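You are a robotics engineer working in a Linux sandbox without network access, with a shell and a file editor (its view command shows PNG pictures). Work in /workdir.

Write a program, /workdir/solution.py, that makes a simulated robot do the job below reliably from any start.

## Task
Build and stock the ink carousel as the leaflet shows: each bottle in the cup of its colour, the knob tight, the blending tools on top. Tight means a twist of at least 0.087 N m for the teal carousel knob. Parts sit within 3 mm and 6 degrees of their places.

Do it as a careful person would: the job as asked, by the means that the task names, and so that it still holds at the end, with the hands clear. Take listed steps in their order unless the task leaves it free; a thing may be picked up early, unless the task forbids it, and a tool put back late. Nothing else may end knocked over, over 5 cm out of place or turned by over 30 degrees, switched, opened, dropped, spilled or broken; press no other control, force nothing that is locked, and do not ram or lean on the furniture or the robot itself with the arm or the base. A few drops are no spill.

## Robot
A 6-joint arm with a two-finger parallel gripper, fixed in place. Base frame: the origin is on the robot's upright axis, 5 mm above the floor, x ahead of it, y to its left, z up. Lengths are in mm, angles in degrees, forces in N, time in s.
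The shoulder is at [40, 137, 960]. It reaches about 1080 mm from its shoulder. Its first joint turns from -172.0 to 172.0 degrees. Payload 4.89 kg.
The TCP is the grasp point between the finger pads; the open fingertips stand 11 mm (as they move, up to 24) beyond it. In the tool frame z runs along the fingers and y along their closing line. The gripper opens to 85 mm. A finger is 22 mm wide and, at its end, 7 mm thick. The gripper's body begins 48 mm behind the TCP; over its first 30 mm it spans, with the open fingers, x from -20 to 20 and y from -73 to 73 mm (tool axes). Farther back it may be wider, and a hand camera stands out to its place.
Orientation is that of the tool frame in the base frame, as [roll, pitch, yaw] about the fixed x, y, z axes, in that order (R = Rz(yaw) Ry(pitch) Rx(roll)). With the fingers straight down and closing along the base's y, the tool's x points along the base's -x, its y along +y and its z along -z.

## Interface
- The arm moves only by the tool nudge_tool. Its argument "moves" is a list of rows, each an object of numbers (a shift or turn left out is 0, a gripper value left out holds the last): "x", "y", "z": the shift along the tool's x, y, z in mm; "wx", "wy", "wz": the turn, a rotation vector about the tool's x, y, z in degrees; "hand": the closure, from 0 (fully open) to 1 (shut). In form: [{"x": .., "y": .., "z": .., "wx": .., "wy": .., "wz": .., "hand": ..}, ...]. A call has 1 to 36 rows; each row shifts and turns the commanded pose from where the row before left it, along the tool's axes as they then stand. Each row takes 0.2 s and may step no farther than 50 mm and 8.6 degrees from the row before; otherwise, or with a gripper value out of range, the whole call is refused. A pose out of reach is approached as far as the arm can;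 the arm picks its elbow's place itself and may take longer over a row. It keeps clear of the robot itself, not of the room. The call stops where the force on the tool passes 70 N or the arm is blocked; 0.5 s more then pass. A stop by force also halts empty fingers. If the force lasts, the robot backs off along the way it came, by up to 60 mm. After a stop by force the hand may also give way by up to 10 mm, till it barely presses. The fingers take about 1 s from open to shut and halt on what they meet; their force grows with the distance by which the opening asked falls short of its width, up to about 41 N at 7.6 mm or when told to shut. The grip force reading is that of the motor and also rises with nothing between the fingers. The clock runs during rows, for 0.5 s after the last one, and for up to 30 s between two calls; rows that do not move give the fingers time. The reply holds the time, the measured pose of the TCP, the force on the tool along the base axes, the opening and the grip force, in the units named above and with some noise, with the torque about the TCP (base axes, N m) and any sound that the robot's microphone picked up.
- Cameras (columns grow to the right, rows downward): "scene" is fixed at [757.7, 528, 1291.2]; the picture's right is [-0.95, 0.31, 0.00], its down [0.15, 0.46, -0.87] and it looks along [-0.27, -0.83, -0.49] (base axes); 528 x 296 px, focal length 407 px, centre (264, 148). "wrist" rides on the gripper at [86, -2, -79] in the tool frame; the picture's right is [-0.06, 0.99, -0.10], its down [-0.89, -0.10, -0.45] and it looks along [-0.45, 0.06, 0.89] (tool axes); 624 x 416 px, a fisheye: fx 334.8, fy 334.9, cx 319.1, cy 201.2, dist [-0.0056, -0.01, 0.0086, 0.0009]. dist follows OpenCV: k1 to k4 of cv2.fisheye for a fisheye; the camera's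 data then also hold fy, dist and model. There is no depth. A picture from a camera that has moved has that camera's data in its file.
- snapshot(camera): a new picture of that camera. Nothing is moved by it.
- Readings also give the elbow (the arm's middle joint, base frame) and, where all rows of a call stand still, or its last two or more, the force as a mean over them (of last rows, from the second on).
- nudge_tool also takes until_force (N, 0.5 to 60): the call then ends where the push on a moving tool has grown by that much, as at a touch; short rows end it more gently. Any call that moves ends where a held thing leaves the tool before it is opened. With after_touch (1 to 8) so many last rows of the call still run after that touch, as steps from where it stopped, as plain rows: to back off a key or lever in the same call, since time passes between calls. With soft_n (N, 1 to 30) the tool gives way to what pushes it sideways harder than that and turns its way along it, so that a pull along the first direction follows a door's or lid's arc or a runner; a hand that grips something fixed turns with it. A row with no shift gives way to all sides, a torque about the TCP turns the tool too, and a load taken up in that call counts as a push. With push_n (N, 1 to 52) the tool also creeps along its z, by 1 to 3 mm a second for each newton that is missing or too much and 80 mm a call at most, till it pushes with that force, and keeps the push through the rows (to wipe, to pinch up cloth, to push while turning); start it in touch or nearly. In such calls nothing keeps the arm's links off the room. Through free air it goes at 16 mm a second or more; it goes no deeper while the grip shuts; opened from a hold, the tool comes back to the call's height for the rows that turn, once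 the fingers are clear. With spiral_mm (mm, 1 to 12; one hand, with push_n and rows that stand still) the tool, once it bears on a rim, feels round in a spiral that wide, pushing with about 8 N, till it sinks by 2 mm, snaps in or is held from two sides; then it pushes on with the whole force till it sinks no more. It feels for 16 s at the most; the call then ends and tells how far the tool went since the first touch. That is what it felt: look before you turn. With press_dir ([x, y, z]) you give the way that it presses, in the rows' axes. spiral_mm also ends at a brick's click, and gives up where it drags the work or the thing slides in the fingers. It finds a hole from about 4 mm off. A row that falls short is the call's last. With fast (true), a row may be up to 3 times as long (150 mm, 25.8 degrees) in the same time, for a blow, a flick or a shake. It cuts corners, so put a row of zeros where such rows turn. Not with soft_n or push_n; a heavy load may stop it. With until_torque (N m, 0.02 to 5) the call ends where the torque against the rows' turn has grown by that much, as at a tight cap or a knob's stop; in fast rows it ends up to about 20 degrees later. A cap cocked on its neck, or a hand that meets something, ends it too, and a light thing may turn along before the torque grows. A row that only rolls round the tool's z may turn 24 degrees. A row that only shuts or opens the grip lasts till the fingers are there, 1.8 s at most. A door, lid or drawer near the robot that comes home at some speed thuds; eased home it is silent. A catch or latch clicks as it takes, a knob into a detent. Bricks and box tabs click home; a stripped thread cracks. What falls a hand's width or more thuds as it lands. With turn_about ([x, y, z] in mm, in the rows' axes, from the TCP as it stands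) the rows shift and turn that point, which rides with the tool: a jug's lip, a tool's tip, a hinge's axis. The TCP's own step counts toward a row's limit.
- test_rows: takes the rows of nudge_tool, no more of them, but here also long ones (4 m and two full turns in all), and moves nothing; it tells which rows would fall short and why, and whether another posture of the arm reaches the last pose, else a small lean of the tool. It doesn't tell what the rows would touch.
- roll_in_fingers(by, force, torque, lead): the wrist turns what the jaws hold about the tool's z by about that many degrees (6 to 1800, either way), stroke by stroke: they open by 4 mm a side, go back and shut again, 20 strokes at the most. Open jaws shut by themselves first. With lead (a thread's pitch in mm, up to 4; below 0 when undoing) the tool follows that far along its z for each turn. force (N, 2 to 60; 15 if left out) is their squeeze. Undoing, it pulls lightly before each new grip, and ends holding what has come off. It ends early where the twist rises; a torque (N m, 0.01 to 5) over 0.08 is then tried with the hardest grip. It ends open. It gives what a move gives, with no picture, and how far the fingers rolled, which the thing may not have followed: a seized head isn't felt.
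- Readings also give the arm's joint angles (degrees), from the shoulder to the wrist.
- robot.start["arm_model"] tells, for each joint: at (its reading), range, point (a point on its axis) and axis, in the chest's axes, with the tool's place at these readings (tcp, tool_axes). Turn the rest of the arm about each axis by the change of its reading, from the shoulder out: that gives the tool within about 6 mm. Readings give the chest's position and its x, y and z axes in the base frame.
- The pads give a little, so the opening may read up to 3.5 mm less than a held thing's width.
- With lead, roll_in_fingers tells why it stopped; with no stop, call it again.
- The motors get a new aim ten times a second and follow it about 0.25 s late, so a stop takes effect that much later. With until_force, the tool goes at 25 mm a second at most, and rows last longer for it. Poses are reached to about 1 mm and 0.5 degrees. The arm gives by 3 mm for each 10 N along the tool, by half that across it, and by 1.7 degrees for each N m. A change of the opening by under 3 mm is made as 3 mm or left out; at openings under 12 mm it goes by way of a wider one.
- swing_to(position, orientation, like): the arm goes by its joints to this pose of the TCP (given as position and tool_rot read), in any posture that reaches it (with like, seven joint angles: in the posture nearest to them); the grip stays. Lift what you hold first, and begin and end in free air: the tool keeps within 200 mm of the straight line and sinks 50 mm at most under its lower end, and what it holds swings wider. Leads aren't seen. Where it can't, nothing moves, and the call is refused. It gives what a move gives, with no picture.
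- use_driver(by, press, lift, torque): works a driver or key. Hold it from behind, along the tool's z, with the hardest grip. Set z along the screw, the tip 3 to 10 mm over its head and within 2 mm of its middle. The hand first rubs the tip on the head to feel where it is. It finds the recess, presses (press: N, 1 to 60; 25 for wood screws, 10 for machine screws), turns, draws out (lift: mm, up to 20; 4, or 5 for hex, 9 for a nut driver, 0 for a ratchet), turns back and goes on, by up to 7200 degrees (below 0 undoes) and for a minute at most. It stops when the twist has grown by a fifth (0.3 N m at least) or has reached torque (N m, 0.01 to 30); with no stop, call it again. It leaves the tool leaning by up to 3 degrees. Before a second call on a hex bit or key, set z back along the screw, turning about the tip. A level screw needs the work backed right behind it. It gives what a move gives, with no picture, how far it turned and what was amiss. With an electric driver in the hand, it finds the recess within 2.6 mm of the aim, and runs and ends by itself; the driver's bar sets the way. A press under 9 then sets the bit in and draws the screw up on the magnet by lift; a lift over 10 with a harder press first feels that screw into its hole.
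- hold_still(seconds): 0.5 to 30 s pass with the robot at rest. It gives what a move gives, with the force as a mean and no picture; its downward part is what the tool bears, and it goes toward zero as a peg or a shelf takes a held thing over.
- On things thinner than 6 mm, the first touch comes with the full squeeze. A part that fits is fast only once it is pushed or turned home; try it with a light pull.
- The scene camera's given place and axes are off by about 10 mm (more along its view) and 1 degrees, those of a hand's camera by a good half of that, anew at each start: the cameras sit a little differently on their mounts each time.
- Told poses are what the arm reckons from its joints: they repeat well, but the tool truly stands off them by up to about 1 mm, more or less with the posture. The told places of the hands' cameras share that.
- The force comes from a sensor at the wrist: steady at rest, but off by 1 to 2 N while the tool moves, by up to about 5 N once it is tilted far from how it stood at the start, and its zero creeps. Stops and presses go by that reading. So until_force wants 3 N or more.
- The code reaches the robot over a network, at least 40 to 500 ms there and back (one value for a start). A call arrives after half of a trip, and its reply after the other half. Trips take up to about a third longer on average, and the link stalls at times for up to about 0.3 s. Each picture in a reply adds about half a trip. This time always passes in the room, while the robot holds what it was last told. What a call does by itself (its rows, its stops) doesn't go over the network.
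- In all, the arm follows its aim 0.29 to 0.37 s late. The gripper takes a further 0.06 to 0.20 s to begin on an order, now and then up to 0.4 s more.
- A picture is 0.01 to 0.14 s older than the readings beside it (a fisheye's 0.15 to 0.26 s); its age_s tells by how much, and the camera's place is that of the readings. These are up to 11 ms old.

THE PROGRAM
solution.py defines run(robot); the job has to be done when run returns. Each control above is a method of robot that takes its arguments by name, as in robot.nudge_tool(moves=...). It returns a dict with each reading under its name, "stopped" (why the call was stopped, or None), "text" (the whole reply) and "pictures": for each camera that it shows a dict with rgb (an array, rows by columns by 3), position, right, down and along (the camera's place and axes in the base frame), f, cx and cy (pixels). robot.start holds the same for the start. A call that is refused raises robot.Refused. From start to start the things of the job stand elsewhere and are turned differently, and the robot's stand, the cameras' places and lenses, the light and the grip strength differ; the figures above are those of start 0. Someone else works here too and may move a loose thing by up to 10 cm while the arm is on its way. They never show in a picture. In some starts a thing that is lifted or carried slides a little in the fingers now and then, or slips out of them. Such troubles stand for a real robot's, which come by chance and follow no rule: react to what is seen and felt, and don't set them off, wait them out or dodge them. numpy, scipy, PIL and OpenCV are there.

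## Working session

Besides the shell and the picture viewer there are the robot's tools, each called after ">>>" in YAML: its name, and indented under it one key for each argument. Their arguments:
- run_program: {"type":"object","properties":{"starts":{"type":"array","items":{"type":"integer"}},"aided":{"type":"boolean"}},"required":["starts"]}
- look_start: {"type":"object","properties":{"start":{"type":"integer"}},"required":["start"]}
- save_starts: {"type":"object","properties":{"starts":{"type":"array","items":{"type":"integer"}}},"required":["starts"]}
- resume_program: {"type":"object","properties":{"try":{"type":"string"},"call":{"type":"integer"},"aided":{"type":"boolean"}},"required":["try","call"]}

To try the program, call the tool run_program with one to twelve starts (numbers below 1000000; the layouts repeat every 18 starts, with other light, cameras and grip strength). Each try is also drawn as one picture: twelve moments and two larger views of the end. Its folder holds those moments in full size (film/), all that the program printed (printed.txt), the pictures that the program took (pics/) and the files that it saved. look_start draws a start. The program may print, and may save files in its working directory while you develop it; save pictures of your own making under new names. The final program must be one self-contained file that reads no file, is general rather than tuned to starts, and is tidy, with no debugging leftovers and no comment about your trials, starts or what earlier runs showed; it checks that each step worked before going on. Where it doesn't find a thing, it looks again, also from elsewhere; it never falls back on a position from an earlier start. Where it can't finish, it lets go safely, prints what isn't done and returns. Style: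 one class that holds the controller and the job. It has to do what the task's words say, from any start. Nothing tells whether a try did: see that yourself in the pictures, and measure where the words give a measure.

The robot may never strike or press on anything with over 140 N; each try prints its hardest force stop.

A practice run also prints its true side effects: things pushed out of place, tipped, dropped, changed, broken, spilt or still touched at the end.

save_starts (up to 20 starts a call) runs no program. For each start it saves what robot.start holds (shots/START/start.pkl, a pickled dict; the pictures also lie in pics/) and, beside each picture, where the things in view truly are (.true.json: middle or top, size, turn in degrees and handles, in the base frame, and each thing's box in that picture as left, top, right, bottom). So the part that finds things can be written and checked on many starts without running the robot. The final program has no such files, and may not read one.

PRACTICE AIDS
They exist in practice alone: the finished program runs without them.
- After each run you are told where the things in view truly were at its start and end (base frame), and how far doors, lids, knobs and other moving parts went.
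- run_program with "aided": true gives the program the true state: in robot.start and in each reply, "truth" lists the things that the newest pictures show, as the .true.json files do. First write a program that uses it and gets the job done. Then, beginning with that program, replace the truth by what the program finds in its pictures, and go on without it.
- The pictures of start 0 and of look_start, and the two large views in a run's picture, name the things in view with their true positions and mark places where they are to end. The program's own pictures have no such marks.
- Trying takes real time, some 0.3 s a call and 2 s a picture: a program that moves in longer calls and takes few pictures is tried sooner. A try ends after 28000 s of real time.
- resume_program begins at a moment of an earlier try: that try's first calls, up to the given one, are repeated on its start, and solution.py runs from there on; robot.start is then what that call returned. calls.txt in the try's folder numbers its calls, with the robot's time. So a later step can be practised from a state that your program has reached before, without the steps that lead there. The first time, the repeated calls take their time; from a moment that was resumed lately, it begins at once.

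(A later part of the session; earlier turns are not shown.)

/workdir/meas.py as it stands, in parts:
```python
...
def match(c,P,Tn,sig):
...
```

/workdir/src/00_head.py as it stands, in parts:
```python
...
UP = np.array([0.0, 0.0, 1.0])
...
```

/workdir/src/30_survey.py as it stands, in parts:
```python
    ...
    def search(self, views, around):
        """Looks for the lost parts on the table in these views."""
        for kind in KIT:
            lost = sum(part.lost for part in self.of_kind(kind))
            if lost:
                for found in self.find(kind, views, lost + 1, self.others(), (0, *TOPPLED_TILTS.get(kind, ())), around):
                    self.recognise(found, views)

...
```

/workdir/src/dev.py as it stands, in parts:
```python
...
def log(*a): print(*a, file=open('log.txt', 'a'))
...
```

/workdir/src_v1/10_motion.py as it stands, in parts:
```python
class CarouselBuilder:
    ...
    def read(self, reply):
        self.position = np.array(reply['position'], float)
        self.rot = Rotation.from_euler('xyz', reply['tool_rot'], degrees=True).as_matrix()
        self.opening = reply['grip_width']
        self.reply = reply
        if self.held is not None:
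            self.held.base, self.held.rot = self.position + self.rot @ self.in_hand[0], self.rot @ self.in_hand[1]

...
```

>>> run_program:
  starts: [2,9,10,11,7,12,15,16]
  aided: true

```text
start 2: the program ran to its end; ended at 2934 s after 2009 calls; force stops 0; side effects: cr red on the floor; cr tool3 on the floor; picture: runs/020_start2/film.png
truly, at the start (base frame, mm): carousel foot middle [353.0, -559.0, 826.0], turned -132.0 degrees; large carousel tray middle [-10.0, -736.0, 761.0], turned -121.0 degrees; black spacer tube middle [451.0, -683.0, 774.0], turned 48.0 degrees; small carousel tray middle [156.0, -701.0, 757.0], turned -50.0 degrees; brass glide ring middle [390.0, -402.0, 748.0], turned 53.0 degrees; brass glide ring middle [499.0, -457.0, 748.0], turned 134.0 degrees; sealed red ink bottle middle [441.0, -342.0, 778.0], turned -12.0 degrees; sealed orange ink bottle middle [166.0, -507.0, 778.0], turned 152.0 degrees; sealed yellow ink bottle middle [147.0, -867.0, 778.0], turned 42.0 degrees; sealed green ink bottle middle [672.0, -281.0, 778.0], turned 22.0 degrees; sealed teal ink bottle middle [605.0, -500.0, 778.0], turned 22.0 degrees; sealed blue ink bottle middle [664.0, -466.0, 778.0], turned -142.0 degrees; sealed purple ink bottle middle [635.0, -640.0, 778.0], turned -78.0 degrees; sealed pink ink bottle middle [475.0, -529.0, 778.0], turned 96.0 degrees; sealed brown ink bottle middle [351.0, -771.0, 778.0], turned -142.0 degrees; sealed grey ink bottle middle [-11.0, -879.0, 778.0], turned 151.0 degrees
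truly, at the end (base frame, mm): carousel foot middle [328.0, -484.0, 826.0], turned -130.0 degrees; large carousel tray middle [328.0, -484.0, 785.0], turned -86.0 degrees; black spacer tube middle [328.0, -484.0, 831.0], turned 112.0 degrees; small carousel tray middle [328.0, -484.0, 882.0], turned -31.0 degrees; sealed red ink bottle middle [283.0, -135.0, 16.0], turned -56.0 degrees; sealed orange ink bottle middle [-154.0, -107.0, 58.0], turned 50.0 degrees; sealed green ink bottle middle [351.0, -542.0, 807.0], turned 57.0 degrees; sealed teal ink bottle middle [381.0, -517.0, 807.0], turned 9.0 degrees; sealed blue ink bottle middle [390.0, -479.0, 807.0], turned 144.0 degrees; sealed purple ink bottle middle [376.0, -443.0, 807.0], turned -60.0 degrees; sealed pink ink bottle middle [343.0, -423.0, 807.0], turned 134.0 degrees; sealed brown ink bottle middle [305.0, -425.0, 807.0], turned 137.0 degrees; sealed grey ink bottle middle [275.0, -450.0, 807.0], turned 174.0 degrees; wooden blending tool middle [338.0, -522.0, 910.0], turned -107.0 degrees; wooden blending tool middle [290.0, -493.0, 910.0], turned -167.0 degrees; wooden blending tool middle [367.0, -474.0, 910.0], turned 10.0 degrees
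The carousel is built and stocked.

start 9: the program ran to its end; ended at 2488 s after 2135 calls; force stops 0; side effects: none; picture: runs/020_start9/film.png
truly, at the start (base frame, mm): carousel foot middle [355.0, -672.0, 828.0], turned -131.0 degrees; large carousel tray middle [174.0, -743.0, 763.0], turned -118.0 degrees; black spacer tube middle [247.0, -842.0, 775.0], turned -96.0 degrees; small carousel tray middle [37.0, -863.0, 759.0], turned 124.0 degrees; brass glide ring middle [584.0, -255.0, 750.0], turned 156.0 degrees; brass glide ring middle [558.0, -440.0, 750.0], turned -43.0 degrees; sealed red ink bottle middle [372.0, -902.0, 780.0], turned -65.0 degrees; sealed orange ink bottle middle [103.0, -982.0, 780.0], turned -98.0 degrees; sealed yellow ink bottle middle [177.0, -910.0, 780.0], turned 38.0 degrees; sealed green ink bottle middle [292.0, -802.0, 780.0], turned -27.0 degrees; sealed teal ink bottle middle [565.0, -384.0, 780.0], turned -122.0 degrees; sealed blue ink bottle middle [371.0, -798.0, 780.0], turned 158.0 degrees; sealed purple ink bottle middle [206.0, -979.0, 780.0], turned -117.0 degrees; sealed pink ink bottle middle [668.0, -543.0, 780.0], turned 52.0 degrees; sealed brown ink bottle middle [719.0, -430.0, 780.0], turned 36.0 degrees; sealed grey ink bottle middle [571.0, -509.0, 780.0], turned 5.0 degrees
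truly, at the end (base frame, mm): carousel foot middle [355.0, -671.0, 828.0], turned -131.0 degrees; large carousel tray middle [355.0, -671.0, 787.0], turned -110.0 degrees; small carousel tray middle [37.0, -863.0, 759.0], turned 124.0 degrees; brass glide ring middle [584.0, -255.0, 750.0], turned 156.0 degrees; sealed red ink bottle middle [296.0, -651.0, 809.0], turned -67.0 degrees; sealed orange ink bottle middle [295.0, -690.0, 809.0], turned -70.0 degrees; sealed yellow ink bottle middle [317.0, -721.0, 809.0], turned -4.0 degrees; sealed green ink bottle middle [354.0, -734.0, 809.0], turned 68.0 degrees; sealed teal ink bottle middle [390.0, -723.0, 809.0], turned 154.0 degrees; sealed blue ink bottle middle [414.0, -693.0, 809.0], turned 131.0 degrees; sealed purple ink bottle middle [2.0, -992.0, 756.0], turned -139.0 degrees; sealed pink ink bottle middle [394.0, -622.0, 809.0], turned 32.0 degrees; sealed brown ink bottle middle [358.0, -608.0, 809.0], turned 59.0 degrees; sealed grey ink bottle middle [320.0, -619.0, 809.0], turned 22.0 degrees; wooden blending tool middle [595.0, -449.0, 782.0], turned -17.0 degrees; wooden blending tool middle [487.0, -422.0, 760.0], turned 150.0 degrees
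Stopped: the spacer could not be put in its place

start 10: the program ran to its end; ended at 2960 s after 1772 calls; force stops 0; side effects: cr yellow was dropped, not set down; picture: runs/020_start10/film.png
truly, at the start (base frame, mm): carousel foot middle [376.0, -564.0, 824.0], turned -140.0 degrees; large carousel tray middle [182.0, -666.0, 753.0], turned -135.0 degrees; black spacer tube middle [335.0, -926.0, 766.0], turned 129.0 degrees; small carousel tray middle [3.0, -778.0, 749.0], turned -126.0 degrees; brass glide ring middle [704.0, -409.0, 739.0], turned 178.0 degrees; brass glide ring middle [285.0, -478.0, 739.0], turned -138.0 degrees; sealed red ink bottle middle [515.0, -514.0, 772.0], turned -151.0 degrees; sealed orange ink bottle middle [584.0, -366.0, 772.0], turned -35.0 degrees; sealed yellow ink bottle middle [447.0, -661.0, 772.0], turned 99.0 degrees; sealed green ink bottle middle [253.0, -913.0, 772.0], turned 41.0 degrees; sealed teal ink bottle middle [239.0, -514.0, 772.0], turned 90.0 degrees; sealed blue ink bottle middle [317.0, -402.0, 772.0], turned -31.0 degrees; sealed purple ink bottle middle [135.0, -988.0, 772.0], turned -97.0 degrees; sealed pink ink bottle middle [566.0, -215.0, 772.0], turned 67.0 degrees; sealed brown ink bottle middle [493.0, -552.0, 772.0], turned -136.0 degrees; sealed grey ink bottle middle [283.0, -776.0, 772.0], turned 150.0 degrees
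truly, at the end (base frame, mm): carousel foot middle [375.0, -563.0, 824.0], turned -140.0 degrees; large carousel tray middle [376.0, -564.0, 779.0], turned -112.0 degrees; black spacer tube middle [376.0, -563.0, 830.0], turned -118.0 degrees; small carousel tray middle [375.0, -564.0, 886.0], turned -88.0 degrees; sealed red ink bottle middle [311.0, -538.0, 803.0], turned -140.0 degrees; sealed orange ink bottle middle [308.0, -581.0, 803.0], turned -89.0 degrees; sealed yellow ink bottle middle [403.0, -568.0, 778.0], turned -170.0 degrees; sealed teal ink bottle middle [413.0, -622.0, 803.0], turned 81.0 degrees; sealed blue ink bottle middle [440.0, -590.0, 803.0], turned -141.0 degrees; sealed purple ink bottle middle [441.0, -547.0, 803.0], turned -76.0 degrees; sealed pink ink bottle middle [419.0, -512.0, 803.0], turned -15.0 degrees; sealed brown ink bottle middle [380.0, -495.0, 803.0], turned 13.0 degrees; sealed grey ink bottle middle [339.0, -506.0, 803.0], turned 60.0 degrees; wooden blending tool middle [405.0, -532.0, 916.0], turned 145.0 degrees; wooden blending tool middle [407.0, -594.0, 916.0], turned 143.0 degrees; wooden blending tool middle [343.0, -534.0, 916.0], turned -28.0 degrees
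The carousel is built and stocked.

start 11: the program ran to its end; ended at 3960 s after 3357 calls; force stops 0; side effects: cr blue on the floor; picture: runs/020_start11/film.png
truly, at the start (base frame, mm): carousel foot middle [582.0, -430.0, 827.0], turned -115.0 degrees; large carousel tray middle [338.0, -753.0, 761.0], turned -106.0 degrees; black spacer tube middle [457.0, -432.0, 773.0], turned -50.0 degrees; small carousel tray middle [453.0, -624.0, 757.0], turned -114.0 degrees; brass glide ring middle [675.0, -164.0, 747.0], turned -7.0 degrees; brass glide ring middle [900.0, -272.0, 747.0], turned -79.0 degrees; sealed red ink bottle middle [604.0, -672.0, 778.0], turned -45.0 degrees; sealed orange ink bottle middle [754.0, -439.0, 778.0], turned -156.0 degrees; sealed yellow ink bottle middle [658.0, -612.0, 778.0], turned -148.0 degrees; sealed green ink bottle middle [642.0, -268.0, 778.0], turned 72.0 degrees; sealed teal ink bottle middle [690.0, -112.0, 778.0], turned 67.0 degrees; sealed blue ink bottle middle [535.0, -179.0, 778.0], turned 40.0 degrees; sealed purple ink bottle middle [523.0, -325.0, 778.0], turned -81.0 degrees; sealed pink ink bottle middle [585.0, -849.0, 778.0], turned -41.0 degrees; sealed brown ink bottle middle [808.0, -232.0, 778.0], turned 72.0 degrees; sealed grey ink bottle middle [526.0, -827.0, 778.0], turned 110.0 degrees
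truly, at the end (base frame, mm): carousel foot middle [584.0, -430.0, 827.0], turned -116.0 degrees; large carousel tray middle [584.0, -430.0, 785.0], turned -83.0 degrees; black spacer tube middle [583.0, -430.0, 833.0], turned -130.0 degrees; small carousel tray middle [583.0, -429.0, 885.0], turned -95.0 degrees; sealed red ink bottle middle [521.0, -438.0, 807.0], turned -72.0 degrees; sealed orange ink bottle middle [538.0, -475.0, 807.0], turned -94.0 degrees; sealed yellow ink bottle middle [572.0, -493.0, 807.0], turned -70.0 degrees; sealed teal ink bottle middle [641.0, -462.0, 807.0], turned -169.0 degrees; sealed purple ink bottle middle [631.0, -386.0, 808.0], turned -120.0 degrees; sealed pink ink bottle middle [689.0, -881.0, 755.0], turned -54.0 degrees; sealed brown ink bottle middle [557.0, -372.0, 807.0], turned 113.0 degrees; sealed grey ink bottle middle [528.0, -399.0, 807.0], turned 127.0 degrees; wooden blending tool middle [909.0, -182.0, 757.0], turned -64.0 degrees; wooden blending tool middle [610.0, -461.0, 913.0], turned -179.0 degrees; wooden blending tool middle [614.0, -402.0, 913.0], turned 22.0 degrees; wooden blending tool middle [557.0, -399.0, 913.0], turned 73.0 degrees
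The carousel is built and stocked.

start 7: the program ran to its end; ended at 1487 s after 1043 calls; force stops 0; side effects: none; picture: runs/020_start7/film.png
truly, at the start (base frame, mm): carousel foot middle [375.0, -582.0, 830.0], turned -134.0 degrees; large carousel tray middle [11.0, -774.0, 764.0], turned -128.0 degrees; black spacer tube middle [414.0, -673.0, 777.0], turned 161.0 degrees; small carousel tray middle [162.0, -625.0, 760.0], turned -128.0 degrees; brass glide ring middle [584.0, -439.0, 751.0], turned 154.0 degrees; brass glide ring middle [281.0, -436.0, 751.0], turned -119.0 degrees; sealed red ink bottle middle [187.0, -928.0, 782.0], turned -64.0 degrees; sealed orange ink bottle middle [643.0, -567.0, 782.0], turned 67.0 degrees; sealed yellow ink bottle middle [611.0, -602.0, 782.0], turned 26.0 degrees; sealed green ink bottle middle [580.0, -313.0, 782.0], turned 119.0 degrees; sealed teal ink bottle middle [469.0, -459.0, 782.0], turned 57.0 degrees; sealed blue ink bottle middle [790.0, -317.0, 782.0], turned -64.0 degrees; sealed purple ink bottle middle [571.0, -365.0, 782.0], turned 101.0 degrees; sealed pink ink bottle middle [313.0, -512.0, 782.0], turned 174.0 degrees; sealed brown ink bottle middle [360.0, -717.0, 782.0], turned 61.0 degrees; sealed grey ink bottle middle [687.0, -500.0, 782.0], turned -59.0 degrees
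truly, at the end (base frame, mm): carousel foot middle [375.0, -580.0, 830.0], turned -134.0 degrees; large carousel tray middle [374.0, -580.0, 788.0], turned -29.0 degrees; black spacer tube middle [374.0, -580.0, 836.0], turned 3.0 degrees; small carousel tray middle [162.0, -625.0, 760.0], turned -128.0 degrees; brass glide ring middle [394.0, -559.0, 780.0], turned 50.0 degrees; sealed red ink bottle middle [343.0, -636.0, 811.0], turned -19.0 degrees; sealed orange ink bottle middle [383.0, -643.0, 811.0], turned -93.0 degrees; sealed yellow ink bottle middle [419.0, -626.0, 811.0], turned -4.0 degrees; sealed green ink bottle middle [438.0, -591.0, 811.0], turned 100.0 degrees; sealed teal ink bottle middle [433.0, -552.0, 811.0], turned 62.0 degrees; sealed blue ink bottle middle [405.0, -524.0, 811.0], turned -86.0 degrees; sealed purple ink bottle middle [366.0, -516.0, 811.0], turned -130.0 degrees; sealed pink ink bottle middle [330.0, -533.0, 811.0], turned 68.0 degrees; sealed brown ink bottle middle [312.0, -568.0, 811.0], turned 58.0 degrees; sealed grey ink bottle middle [317.0, -607.0, 811.0], turned -47.0 degrees; wooden blending tool middle [459.0, -410.0, 783.0], turned -130.0 degrees
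Stopped: the ring is not to be found

start 12: the program ran to its end; ended at 2752 s after 1534 calls; force stops 0; side effects: none; picture: runs/020_start12/film.png
truly, at the start (base frame, mm): carousel foot middle [350.0, -654.0, 811.0], turned 134.0 degrees; large carousel tray middle [-25.0, -755.0, 748.0], turned -145.0 degrees; black spacer tube middle [707.0, -478.0, 760.0], turned -137.0 degrees; small carousel tray middle [175.0, -719.0, 744.0], turned -144.0 degrees; brass glide ring middle [495.0, -561.0, 735.0], turned 172.0 degrees; brass glide ring middle [376.0, -456.0, 735.0], turned 148.0 degrees; sealed red ink bottle middle [400.0, -527.0, 764.0], turned 151.0 degrees; sealed orange ink bottle middle [618.0, -522.0, 764.0], turned 44.0 degrees; sealed yellow ink bottle middle [586.0, -563.0, 764.0], turned -65.0 degrees; sealed green ink bottle middle [142.0, -888.0, 764.0], turned 89.0 degrees; sealed teal ink bottle middle [24.0, -912.0, 764.0], turned 29.0 degrees; sealed blue ink bottle middle [382.0, -786.0, 764.0], turned -34.0 degrees; sealed purple ink bottle middle [213.0, -1009.0, 764.0], turned -43.0 degrees; sealed pink ink bottle middle [698.0, -307.0, 764.0], turned -120.0 degrees; sealed brown ink bottle middle [638.0, -399.0, 764.0], turned 95.0 degrees; sealed grey ink bottle middle [573.0, -684.0, 764.0], turned -41.0 degrees
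truly, at the end (base frame, mm): carousel foot middle [351.0, -654.0, 811.0], turned 133.0 degrees; large carousel tray middle [351.0, -654.0, 771.0], turned -110.0 degrees; black spacer tube middle [351.0, -654.0, 817.0], turned -32.0 degrees; small carousel tray middle [350.0, -654.0, 867.0], turned -135.0 degrees; sealed red ink bottle middle [293.0, -633.0, 793.0], turned 14.0 degrees; sealed orange ink bottle middle [292.0, -671.0, 793.0], turned -95.0 degrees; sealed yellow ink bottle middle [313.0, -703.0, 793.0], turned 86.0 degrees; sealed green ink bottle middle [350.0, -715.0, 793.0], turned 80.0 degrees; sealed teal ink bottle middle [386.0, -704.0, 793.0], turned -175.0 degrees; sealed purple ink bottle middle [180.0, -1100.0, 742.0], turned -16.0 degrees; sealed pink ink bottle middle [388.0, -606.0, 793.0], turned -156.0 degrees; sealed brown ink bottle middle [353.0, -592.0, 793.0], turned 116.0 degrees; sealed grey ink bottle middle [316.0, -603.0, 793.0], turned 168.0 degrees; wooden blending tool middle [350.0, -614.0, 894.0], turned 8.0 degrees; wooden blending tool middle [350.0, -694.0, 894.0], turned 26.0 degrees; wooden blending tool middle [310.0, -653.0, 894.0], turned -120.0 degrees
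The carousel is built and stocked.

start 15: the program ran to its end; ended at 2351 s after 1397 calls; force stops 0; side effects: none; picture: runs/020_start15/film.png
truly, at the start (base frame, mm): carousel foot middle [442.0, -547.0, 831.0], turned -71.0 degrees; large carousel tray middle [110.0, -772.0, 760.0], turned -129.0 degrees; black spacer tube middle [455.0, -408.0, 773.0], turned 93.0 degrees; small carousel tray middle [275.0, -722.0, 756.0], turned -153.0 degrees; brass glide ring middle [836.0, -281.0, 746.0], turned -42.0 degrees; brass glide ring middle [628.0, -394.0, 746.0], turned -102.0 degrees; sealed red ink bottle middle [626.0, -664.0, 779.0], turned 111.0 degrees; sealed orange ink bottle middle [562.0, -618.0, 779.0], turned 139.0 degrees; sealed yellow ink bottle middle [716.0, -577.0, 779.0], turned -78.0 degrees; sealed green ink bottle middle [758.0, -511.0, 779.0], turned -19.0 degrees; sealed teal ink bottle middle [731.0, -354.0, 779.0], turned 112.0 degrees; sealed blue ink bottle middle [289.0, -894.0, 779.0], turned 15.0 degrees; sealed purple ink bottle middle [596.0, -488.0, 779.0], turned -154.0 degrees; sealed pink ink bottle middle [536.0, -724.0, 779.0], turned 99.0 degrees; sealed brown ink bottle middle [507.0, -636.0, 779.0], turned -29.0 degrees; sealed grey ink bottle middle [652.0, -588.0, 779.0], turned -162.0 degrees
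truly, at the end (base frame, mm): carousel foot middle [441.0, -546.0, 831.0], turned -71.0 degrees; large carousel tray middle [441.0, -546.0, 786.0], turned -91.0 degrees; black spacer tube middle [435.0, -511.0, 805.0], turned -103.0 degrees; small carousel tray middle [275.0, -722.0, 756.0], turned -153.0 degrees; brass glide ring middle [836.0, -281.0, 746.0], turned -42.0 degrees; sealed red ink bottle middle [372.0, -545.0, 810.0], turned -129.0 degrees; sealed orange ink bottle middle [385.0, -585.0, 810.0], turned 178.0 degrees; sealed yellow ink bottle middle [419.0, -611.0, 810.0], turned -26.0 degrees; sealed green ink bottle middle [461.0, -612.0, 810.0], turned -128.0 degrees; sealed teal ink bottle middle [496.0, -587.0, 810.0], turned 92.0 degrees; sealed blue ink bottle middle [510.0, -548.0, 810.0], turned 153.0 degrees; sealed purple ink bottle middle [498.0, -507.0, 810.0], turned -119.0 degrees; sealed pink ink bottle middle [464.0, -482.0, 810.0], turned 98.0 degrees; sealed brown ink bottle middle [422.0, -481.0, 810.0], turned -10.0 degrees; sealed grey ink bottle middle [387.0, -506.0, 810.0], turned 134.0 degrees; wooden blending tool middle [659.0, -470.0, 780.0], turned 56.0 degrees
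Stopped: the spacer is not to be found

start 16: the program ran to its end; ended at 1492 s after 961 calls; force stops 0; side effects: none; picture: runs/020_start16/film.png
truly, at the start (base frame, mm): carousel foot middle [648.0, -204.0, 822.0], turned 71.0 degrees; large carousel tray middle [550.0, -423.0, 749.0], turned -69.0 degrees; black spacer tube middle [500.0, -259.0, 763.0], turned -19.0 degrees; small carousel tray middle [505.0, -633.0, 745.0], turned -174.0 degrees; brass glide ring middle [775.0, 1.0, 735.0], turned 111.0 degrees; brass glide ring middle [637.0, 121.0, 735.0], turned -34.0 degrees; sealed red ink bottle middle [577.0, 47.0, 769.0], turned 67.0 degrees; sealed orange ink bottle middle [528.0, 1.0, 769.0], turned 64.0 degrees; sealed yellow ink bottle middle [627.0, -33.0, 769.0], turned -61.0 degrees; sealed green ink bottle middle [709.0, -412.0, 769.0], turned 120.0 degrees; sealed teal ink bottle middle [709.0, 229.0, 769.0], turned -89.0 degrees; sealed blue ink bottle middle [655.0, -603.0, 769.0], turned -19.0 degrees; sealed purple ink bottle middle [741.0, -609.0, 769.0], turned 39.0 degrees; sealed pink ink bottle middle [699.0, 158.0, 769.0], turned -117.0 degrees; sealed brown ink bottle middle [798.0, -240.0, 769.0], turned 140.0 degrees; sealed grey ink bottle middle [678.0, -532.0, 769.0], turned -61.0 degrees
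truly, at the end (base frame, mm): carousel foot middle [648.0, -203.0, 822.0], turned 71.0 degrees; large carousel tray middle [649.0, -203.0, 776.0], turned -46.0 degrees; black spacer tube middle [655.0, -466.0, 744.0], turned -2.0 degrees; small carousel tray middle [505.0, -633.0, 745.0], turned -174.0 degrees; brass glide ring middle [637.0, 121.0, 735.0], turned -34.0 degrees; sealed red ink bottle middle [598.0, -253.0, 801.0], turned 93.0 degrees; sealed orange ink bottle middle [637.0, -273.0, 801.0], turned -133.0 degrees; sealed yellow ink bottle middle [679.0, -267.0, 801.0], turned -125.0 degrees; sealed green ink bottle middle [711.0, -237.0, 801.0], turned 146.0 degrees; sealed teal ink bottle middle [718.0, -194.0, 801.0], turned -179.0 degrees; sealed blue ink bottle middle [699.0, -155.0, 801.0], turned 28.0 degrees; sealed purple ink bottle middle [661.0, -135.0, 801.0], turned 64.0 degrees; sealed pink ink bottle middle [618.0, -141.0, 801.0], turned -132.0 degrees; sealed brown ink bottle middle [587.0, -170.0, 801.0], turned 121.0 degrees; sealed grey ink bottle middle [579.0, -213.0, 801.0], turned -66.0 degrees; wooden blending tool middle [593.0, -702.0, 771.0], turned 51.0 degrees
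Stopped: the spacer could not be put in its place
```

```bash
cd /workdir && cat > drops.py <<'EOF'
import sys,re,glob,numpy as np
run=sys.argv[1]
for d in sorted(glob.glob('runs/%s_start*'%run),key=lambda d:int(d.split('start')[1])):
    L=open(d+'/log.txt').read().split('\n'); I=[i for i,l in enumerate(L) if l.startswith('NOTE drop') or 'left the tool' in l and not any(x.startswith('NOTE drop') for x in L[i:i+3])]
    out=[]
    for i,j in zip(I,I[1:]+[len(L)]):
        m=re.match(r'NOTE drop (\w+).*?\[(.*?)\] k (\d+) from post (\d+)',L[i])
        s='%s k%s p%s'%(m.group(1),m.group(3),m.group(4)) if m else 'REAL '+[l for l in L[:i] if l.startswith('PLAN')][-1].split()[1]+' z'+L[i].split(']')[0].split()[-1]
        e=re.search(r"LOST.*?err \[(.*?)\] tilt (\d+)",' '.join(L[i:i+6]))
        if e: s+=' d%.0f t%s'%(np.hypot(*list(map(float,e.group(1).split()))[:2]),e.group(2))
        B='\n'.join(L[i:j])
        for k,n in (('SET_ASIDE True','A'),('NOTE push','P'),('TAKE False','T'),('lower False','L'),('SEATED','S'),('GAVE UP','GAVEUP')):
            if B.count(k): s+=' %s%d'%(n,B.count(k))
        out.append(s)
    print(d[9:],' | '.join(out))
EOF
python drops.py 020; grep -h cpu runs/020*/log.txt | tr '\n' ' '
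```

```text
start2 ring k9 p52 d46 t0 | pink k7 p154 d66 t90 A1 | purple k7 p344 d82 t90 A1 | blue k9 p282 d190 t90 T3 | green k7 p400 d42 t90 | yellow k6 p418 d49 t90 A1 | orange k2 p163 d513 t90 GAVEUP1 | red k13 p37 d318 t90 GAVEUP1 | grey k12 p358 d184 t90 L1 | brown k6 p287 d29 t90 A1 | spacer k6 p234 d43 t90 | knob k10 p115 A2 | tool k3 p208 GAVEUP1 | tool k12 p167 A1 | tool k10 p156 A1 | tool k12 p218
start7 spacer k14 p177 d136 t90 A1 | pink k12 p100 d141 t0 A2 | purple k6 p291 d59 t90 A1 | blue k2 p492 d55 t90 | teal k9 p193 d225 t90 | orange k7 p270 d85 t90 L1 | red k5 p394 d56 t90 A1 | ring k16 p1 S1 GAVEUP1
start9 purple k6 p342 d206 t90 A11 T11 GAVEUP1 | blue k9 p83 d161 t90 A1 | teal k11 p243 d75 t90 | green k3 p145 d61 t90 A1 | yellow k10 p170 d90 t90 A2 | grey k13 p114 d72 t90 | spacer k12 p56 d493 t90 A1 T3 | tool k8 p159 A14 | tool k4 p211 A2 GAVEUP1
start10 ring k4 p125 | pink k16 p150 d131 t90 A1 | purple k16 p224 d182 t90 | blue k6 p172 d77 t90 | green k14 p183 d193 t90 | yellow k11 p24 d23 t91 GAVEUP1 | orange k6 p288 d106 t90 A1 | red k9 p91 d149 t90 A1 L1 | brown k10 p95 d135 t90 A1 | spacer k16 p112 d51 t90 A1 | ring k12 p364 d2 t0 | REAL small z950.2 d4 t0 | knob k2 p247 | tool k3 p285 A1
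start11 ring k10 p226 d51 t0 | pink k4 p417 d57 t90 | tool k3 p360 d508 t0 A2 | tool k5 p120 d7 t0 A4 | tool k12 p282 A2 | green k7 p174 d59 t90 A2 | tool k6 p233 A6 | orange k13 p186 d121 t90 A6 GAVEUP1 | blue k5 p258 d233 t90 GAVEUP1 | teal k16 p92 d7 t90 A1 | red k13 p91 d111 t90 A1 | brown k9 p274 d129 t90 A1 | spacer k5 p125 d79 t90 L1 | ring k11 p275 d30 t0 | knob k8 p220 A1 | REAL tool z770.4 d215 t97 A13 T13 GAVEUP1
start12 ring k12 p29 | purple k10 p274 d203 t90 GAVEUP1 | green k3 p312 d52 t90 A1 | yellow k2 p253 d68 t90 | orange k8 p272 d242 t90 | red k3 p137 d43 t90 | grey k8 p199 d71 t90 A1 | spacer k10 p315 d40 t90 | ring k2 p200 d24 t90 | knob k13 p111 | tool k9 p253 A1 | tool k13 p55 | tool k15 p67 | tool k11 p68 A1
start15 ring k12 p91 | blue k8 p350 d117 t90 A1 | teal k5 p347 d50 t90 | green k2 p319 d57 t90 A1 | yellow k12 p164 d104 t90 A1 | orange k6 p142 d101 t90 A2 | red k10 p116 d146 t90 A2 | grey k13 p51 d193 t90 A1 | spacer k11 p28 d11 t0 GAVEUP1
start16 teal k8 p410 d106 t90 | green k8 p190 d60 t90 | yellow k10 p128 d167 t90 | orange k12 p95 d14 t90 A1 | red k13 p118 d26 t0 | grey k11 p250 d178 t90 A1 | spacer k12 p26 d255 t90 T11 GAVEUP1
cpu 158 cpu 198 cpu 144 cpu 142 cpu 96 cpu 191 cpu 119 cpu 156 
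```

```bash
cd /workdir && cat > seg.py <<'EOF'
import sys,re
run,key,n=sys.argv[1],sys.argv[2],int(sys.argv[3]); skip=int(sys.argv[4]) if len(sys.argv)>4 else 0
L=open('runs/%s/log.txt'%run).read().split('\n'); i=[k for k,l in enumerate(L) if re.search(key,l)][skip]
print('==',run); u=0
for l in L[i:]:
    if 'unreachable' in l:
        u+=1
        if u>1: continue
    else: u=0
    if 'track_carousel' in l or re.search(r'refit take .* 2 \[',l): continue
    print(re.sub(' +',' ',l.strip().replace('array','').replace('; the commanded pose is now the measured one','').replace('stopped in row','r'))[:190]); n-=1
    if not n: break
EOF
python seg.py 020_start16 'NOTE drop spacer' 13; python seg.py 020_start9 'NOTE drop purple' 14;  python seg.py 020_start9 'NOTE drop spacer' 26; python seg.py 020_start11 'z?770.4.*left the' 18
```

```text
== 020_start16
NOTE drop spacer [ 625.2 -212.7 934.5] k 12 from post 26
LOST [('spacer', 'err [-29.7 253.1 223.5] tilt 90')] pic 155
FOUND [('spacer', ([ 468.3, -143. , 743.2]), ([0.2, 1. , 0. ]), 'err [-178.7 355.1 -0.8] tilt 90')] pic 158 2s
PLAN spacer [ 462.3 -142.1 743.2] r484 -> [ 649.5 -202.9 794.3] [([74.5, 54. ]), ([-27., -36.])] 0.1s pic 160 t 1224.7
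refit take spacer 1 [-1.1 1.5 0. ] sup 0.23 527 err [-185.1 357.3 -0.8] tilt 90
TAKE False pic 160
PLAN spacer [ 462.5 -141.2 743.2] r484 -> [ 649.3 -202.8 794.3] [([74.5, 54. ]), ([-27., -36.])] 0.1s pic 163 t 1249.6
refit take spacer 1 [-1.1 0.9 0. ] sup 0.24 524 err [-185. 357.6 -0.8] tilt 90
TAKE False pic 163
PLAN spacer [ 463. -140.3 743.2] r484 -> [ 649.4 -202.8 794.3] [([74.4, 54. ]), ([-27., -36.])] 0.1s pic 166 t 1274.2
refit take spacer 1 [-1.5 0.1 0. ] sup 0.25 522 err [-184.9 357.6 -0.8] tilt 90
TAKE False pic 166
PLAN spacer [ 462.7 -141.1 743.2] r484 -> [ 649.5 -202.6 794.3] [([74.7, 54. ]), ([-27., -36.])] 0.1s pic 169 t 1298.7
== 020_start9
NOTE drop purple bottle [ 207.5 -979. 908.1] k 6 from post 342
LOST [('purple bottle', 'err [205.7 13.3 186.5] tilt 90')] pic 34
FOUND [('purple bottle', ([ 28.3, -1015.8, 757.4]), ([-0.7, 0.7, 0. ]), 'err [2.7 1.3 1.4] tilt 90'), ('yellow bottle', ([ 182.6, -896.4, 757.4]), ([0.3, 1. , 0. ]), 'err [ 0.5 0.9 -0.6] til
PLAN purple bottle [ 28.8 -1015.1 757.4] r1016 -> [ 416.2 -652.2 773.9] None 0.7s pic 39 t 286.0
PLAN purple bottle [ 28.1 -1015.8 757.4] r1016 -> [ 150.7 -775.5 745.5] aside [([-226.9, 36. ]), ([-90., -54.])] 0.1s pic 41 t 293.7
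refit take purple bottle 1 [1.7 1.5 0. ] sup 0.41 409 err [2.2 0.8 1.4] tilt 90
TAKE False pic 41
SET_ASIDE True pic 41
. 319.3 [ 110.4 -889.8 959.6] F [0.7, 0.3, -0.2] T -0.05 w 37.7 j6 73.6 ['out of reach, approached as far as the arm can: row 9 (row 9: joint 3 at its end (1 is at the shoulder); short by 8.
PLAN purple bottle [ 29.1 -1015. 757.4] r1015 -> [ 416.4 -652. 773.9] None 0.7s pic 44 t 328.3
PLAN purple bottle [ 28.7 -1015.4 757.4] r1016 -> [ 150.7 -775.5 745.5] aside [([-225.7, 36. ]), ([-90., -54.])] 0.1s pic 46 t 336.1
refit take purple bottle 1 [1. 1.2 0. ] sup 0.41 410 err [2.3 1. 1.4] tilt 90
TAKE False pic 46
SET_ASIDE True pic 46
== 020_start9
NOTE drop spacer [ 326. -718.9 931.5] k 12 from post 56
LOST [('spacer', 'err [-244. 428.1 203.2] tilt 90')] pic 213
FOUND [('spacer', ([ 545.9, -827.9, 757.9]), ([-0.8, -0.6, 0. ]), 'err [-47.4 300.7 -0.1] tilt 90')] pic 216 2s
PLAN spacer [ 544.3 -825.7 757.9] r989 -> [ 356.6 -671.2 803.8] None 0.1s pic 218 t 1700.6
LOST [('spacer', 'err [-48.8 302.7 -0.1] tilt 90')] pic 218
FOUND [('spacer', ([ 458.6, -910.3, 745.5]), ([0., 0., 1.]), 'err [-111.4 236.7 17.1] tilt 90')] pic 221 2s
PLAN spacer [ 460.3 -909.7 745.5] r1020 -> [ 198.4 -795.6 745.5] aside [([-54., -27.]), ([-90., -27.])] 0.1s pic 223 t 1717.0
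refit take spacer 1 [-0.7 0.7 0. ] sup 0.24 445 err [-110.5 238. 17.1] tilt 90
TAKE False pic 223
SET_ASIDE True pic 223
PLAN spacer [ 460.2 -909. 745.5] r1019 -> [ 356.7 -671.1 803.8] [([-54., -27.]), ([-81., -27.])] 0.2s pic 226 t 1735.1
refit take spacer 1 [-0.8 0.4 0. ] sup 0.20 440 err [-110.6 238.4 17.1] tilt 90
TAKE False pic 226
PLAN spacer [ 460.3 -908.8 745.5] r1019 -> [ 356.6 -671. 803.8] [([-45., -27.]), ([-81., -27.])] 0.2s pic 229 t 1753.2
refit take spacer 1 [-0. 0.5 0. ] sup 0.24 439 err [-109.7 238.7 17.1] tilt 90
TAKE False pic 229
LOST [('spacer', 'err [-109.7 238.7 17.1] tilt 90')] pic 231
FOUND [('spacer', ([ 584.6, -1116.8, 757.9]), ([-0.6, -0.8, 0. ]), 'err [-4.6 7.6 -0.1] tilt 90')] pic 258 17s
PLAN spacer [ 584.6 -1116.8 757.9] r1261 -> [ 356.6 -671. 803.8] None 0.1s pic 260 t 1886.6
PLAN spacer [ 584.6 -1116.8 757.9] r1261 -> [ 538. -618.9 745.5] aside None 0.1s pic 262 t 1894.5
PLAN spacer [ 584.6 -1116.8 757.9] r1261 -> [ 553.4 -463.8 757.9] aside None 1.0s pic 264 t 1902.7
PLAN tool [ 448.9 -562.4 745.5] r720 -> [ 513.4 -560.3 745.5] aside [([-63., 0.]), ([-63., 0.])] 0.0s pic 266 t 1914.7
refit take tool 1 [ 0.8 -0.1 0. ] sup 0.67 364
hold True w 21.5 sup 0.65 371 pic 267
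. 1933.9 [ 470.8 -560.5 1006.1] F [1.0, -0.4, 0.0] T -0.01 w 28.4 j6 -1.7 ['heard: thud']
NOTE drop tool [ 470.8 -560.8 932.3] k 8 from post 159
== 020_start11
. 3125.4 [ 660.6 -249.9 770.4] F [1.1, 1.2, -1.0] T 0.01 w 14.0 j6 135.4 ['r 2: the held thing left the tool']
TAKE False pic 392
LOST [('tool', 'err [-206.1 -61.6 1.8] tilt 97')] pic 394
FOUND [('tool', ([ 747.7, -232.9, 763.6]), ([-1. , -0.2, -0.1]), 'err [-197.2 -58.6 2.1] tilt 97')] pic 397 2s
PLAN tool [ 748. -232.8 763.6] r783 -> [ 557.8 -398.6 877.8] [([-167.8, 54. ]), ([-51., -43.])] 0.1s pic 399 t 3156.5
refit take tool 1 [-2.3 -0.7 0. ] sup 0.70 470 err [-199.3 -59.5 2.1] tilt 97
hold True w 21.1 sup 0.70 487 err [-199. -59.4 26.7] tilt 97 pic 400
hold True w 21.1 sup 0.59 487 err [-351.6 -216.7 253.7] tilt 97 pic 401
hold True w 21.1 sup 0.68 487 err [-351.3 -216.8 171.8] tilt 97 pic 402
. 3203.0 [ 547.5 -386.2 959.4] F [1.2, 1.8, -2.9] T -0.12 w 21.1 j6 0.0 ['r 7: FORCE']
lower True [-0. -0.4 0.6]
refit seated tool 1 [ 0.4 -0.5 0. ] sup 0.75 266 err [-350.6 -217.6 157.9] tilt 97
PLAN tool [ 874.1 -194.9 763.6] r896 -> [ 553.1 -456.8 877.8] None 0.1s pic 405 t 3215.8
PLAN tool [ 874.3 -194.9 763.6] r896 -> [ 788.2 -226. 745.1] aside None 0.1s pic 407 t 3221.8
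PLAN tool [ 874.4 -195. 763.6] r896 -> [ 684.5 -186.5 763.6] aside [([-159.8, 36. ]), ([-18., 36.])] 1.0s pic 409 t 3228.4
. 3254.3 [ 919.2 -179.7 831.8] F [0.5, -0.3, -0.4] T 0.1 w 35.6 j6 138.1 ['r 17: FORCE']
TAKE False pic 408
SET_ASIDE True pic 408
```

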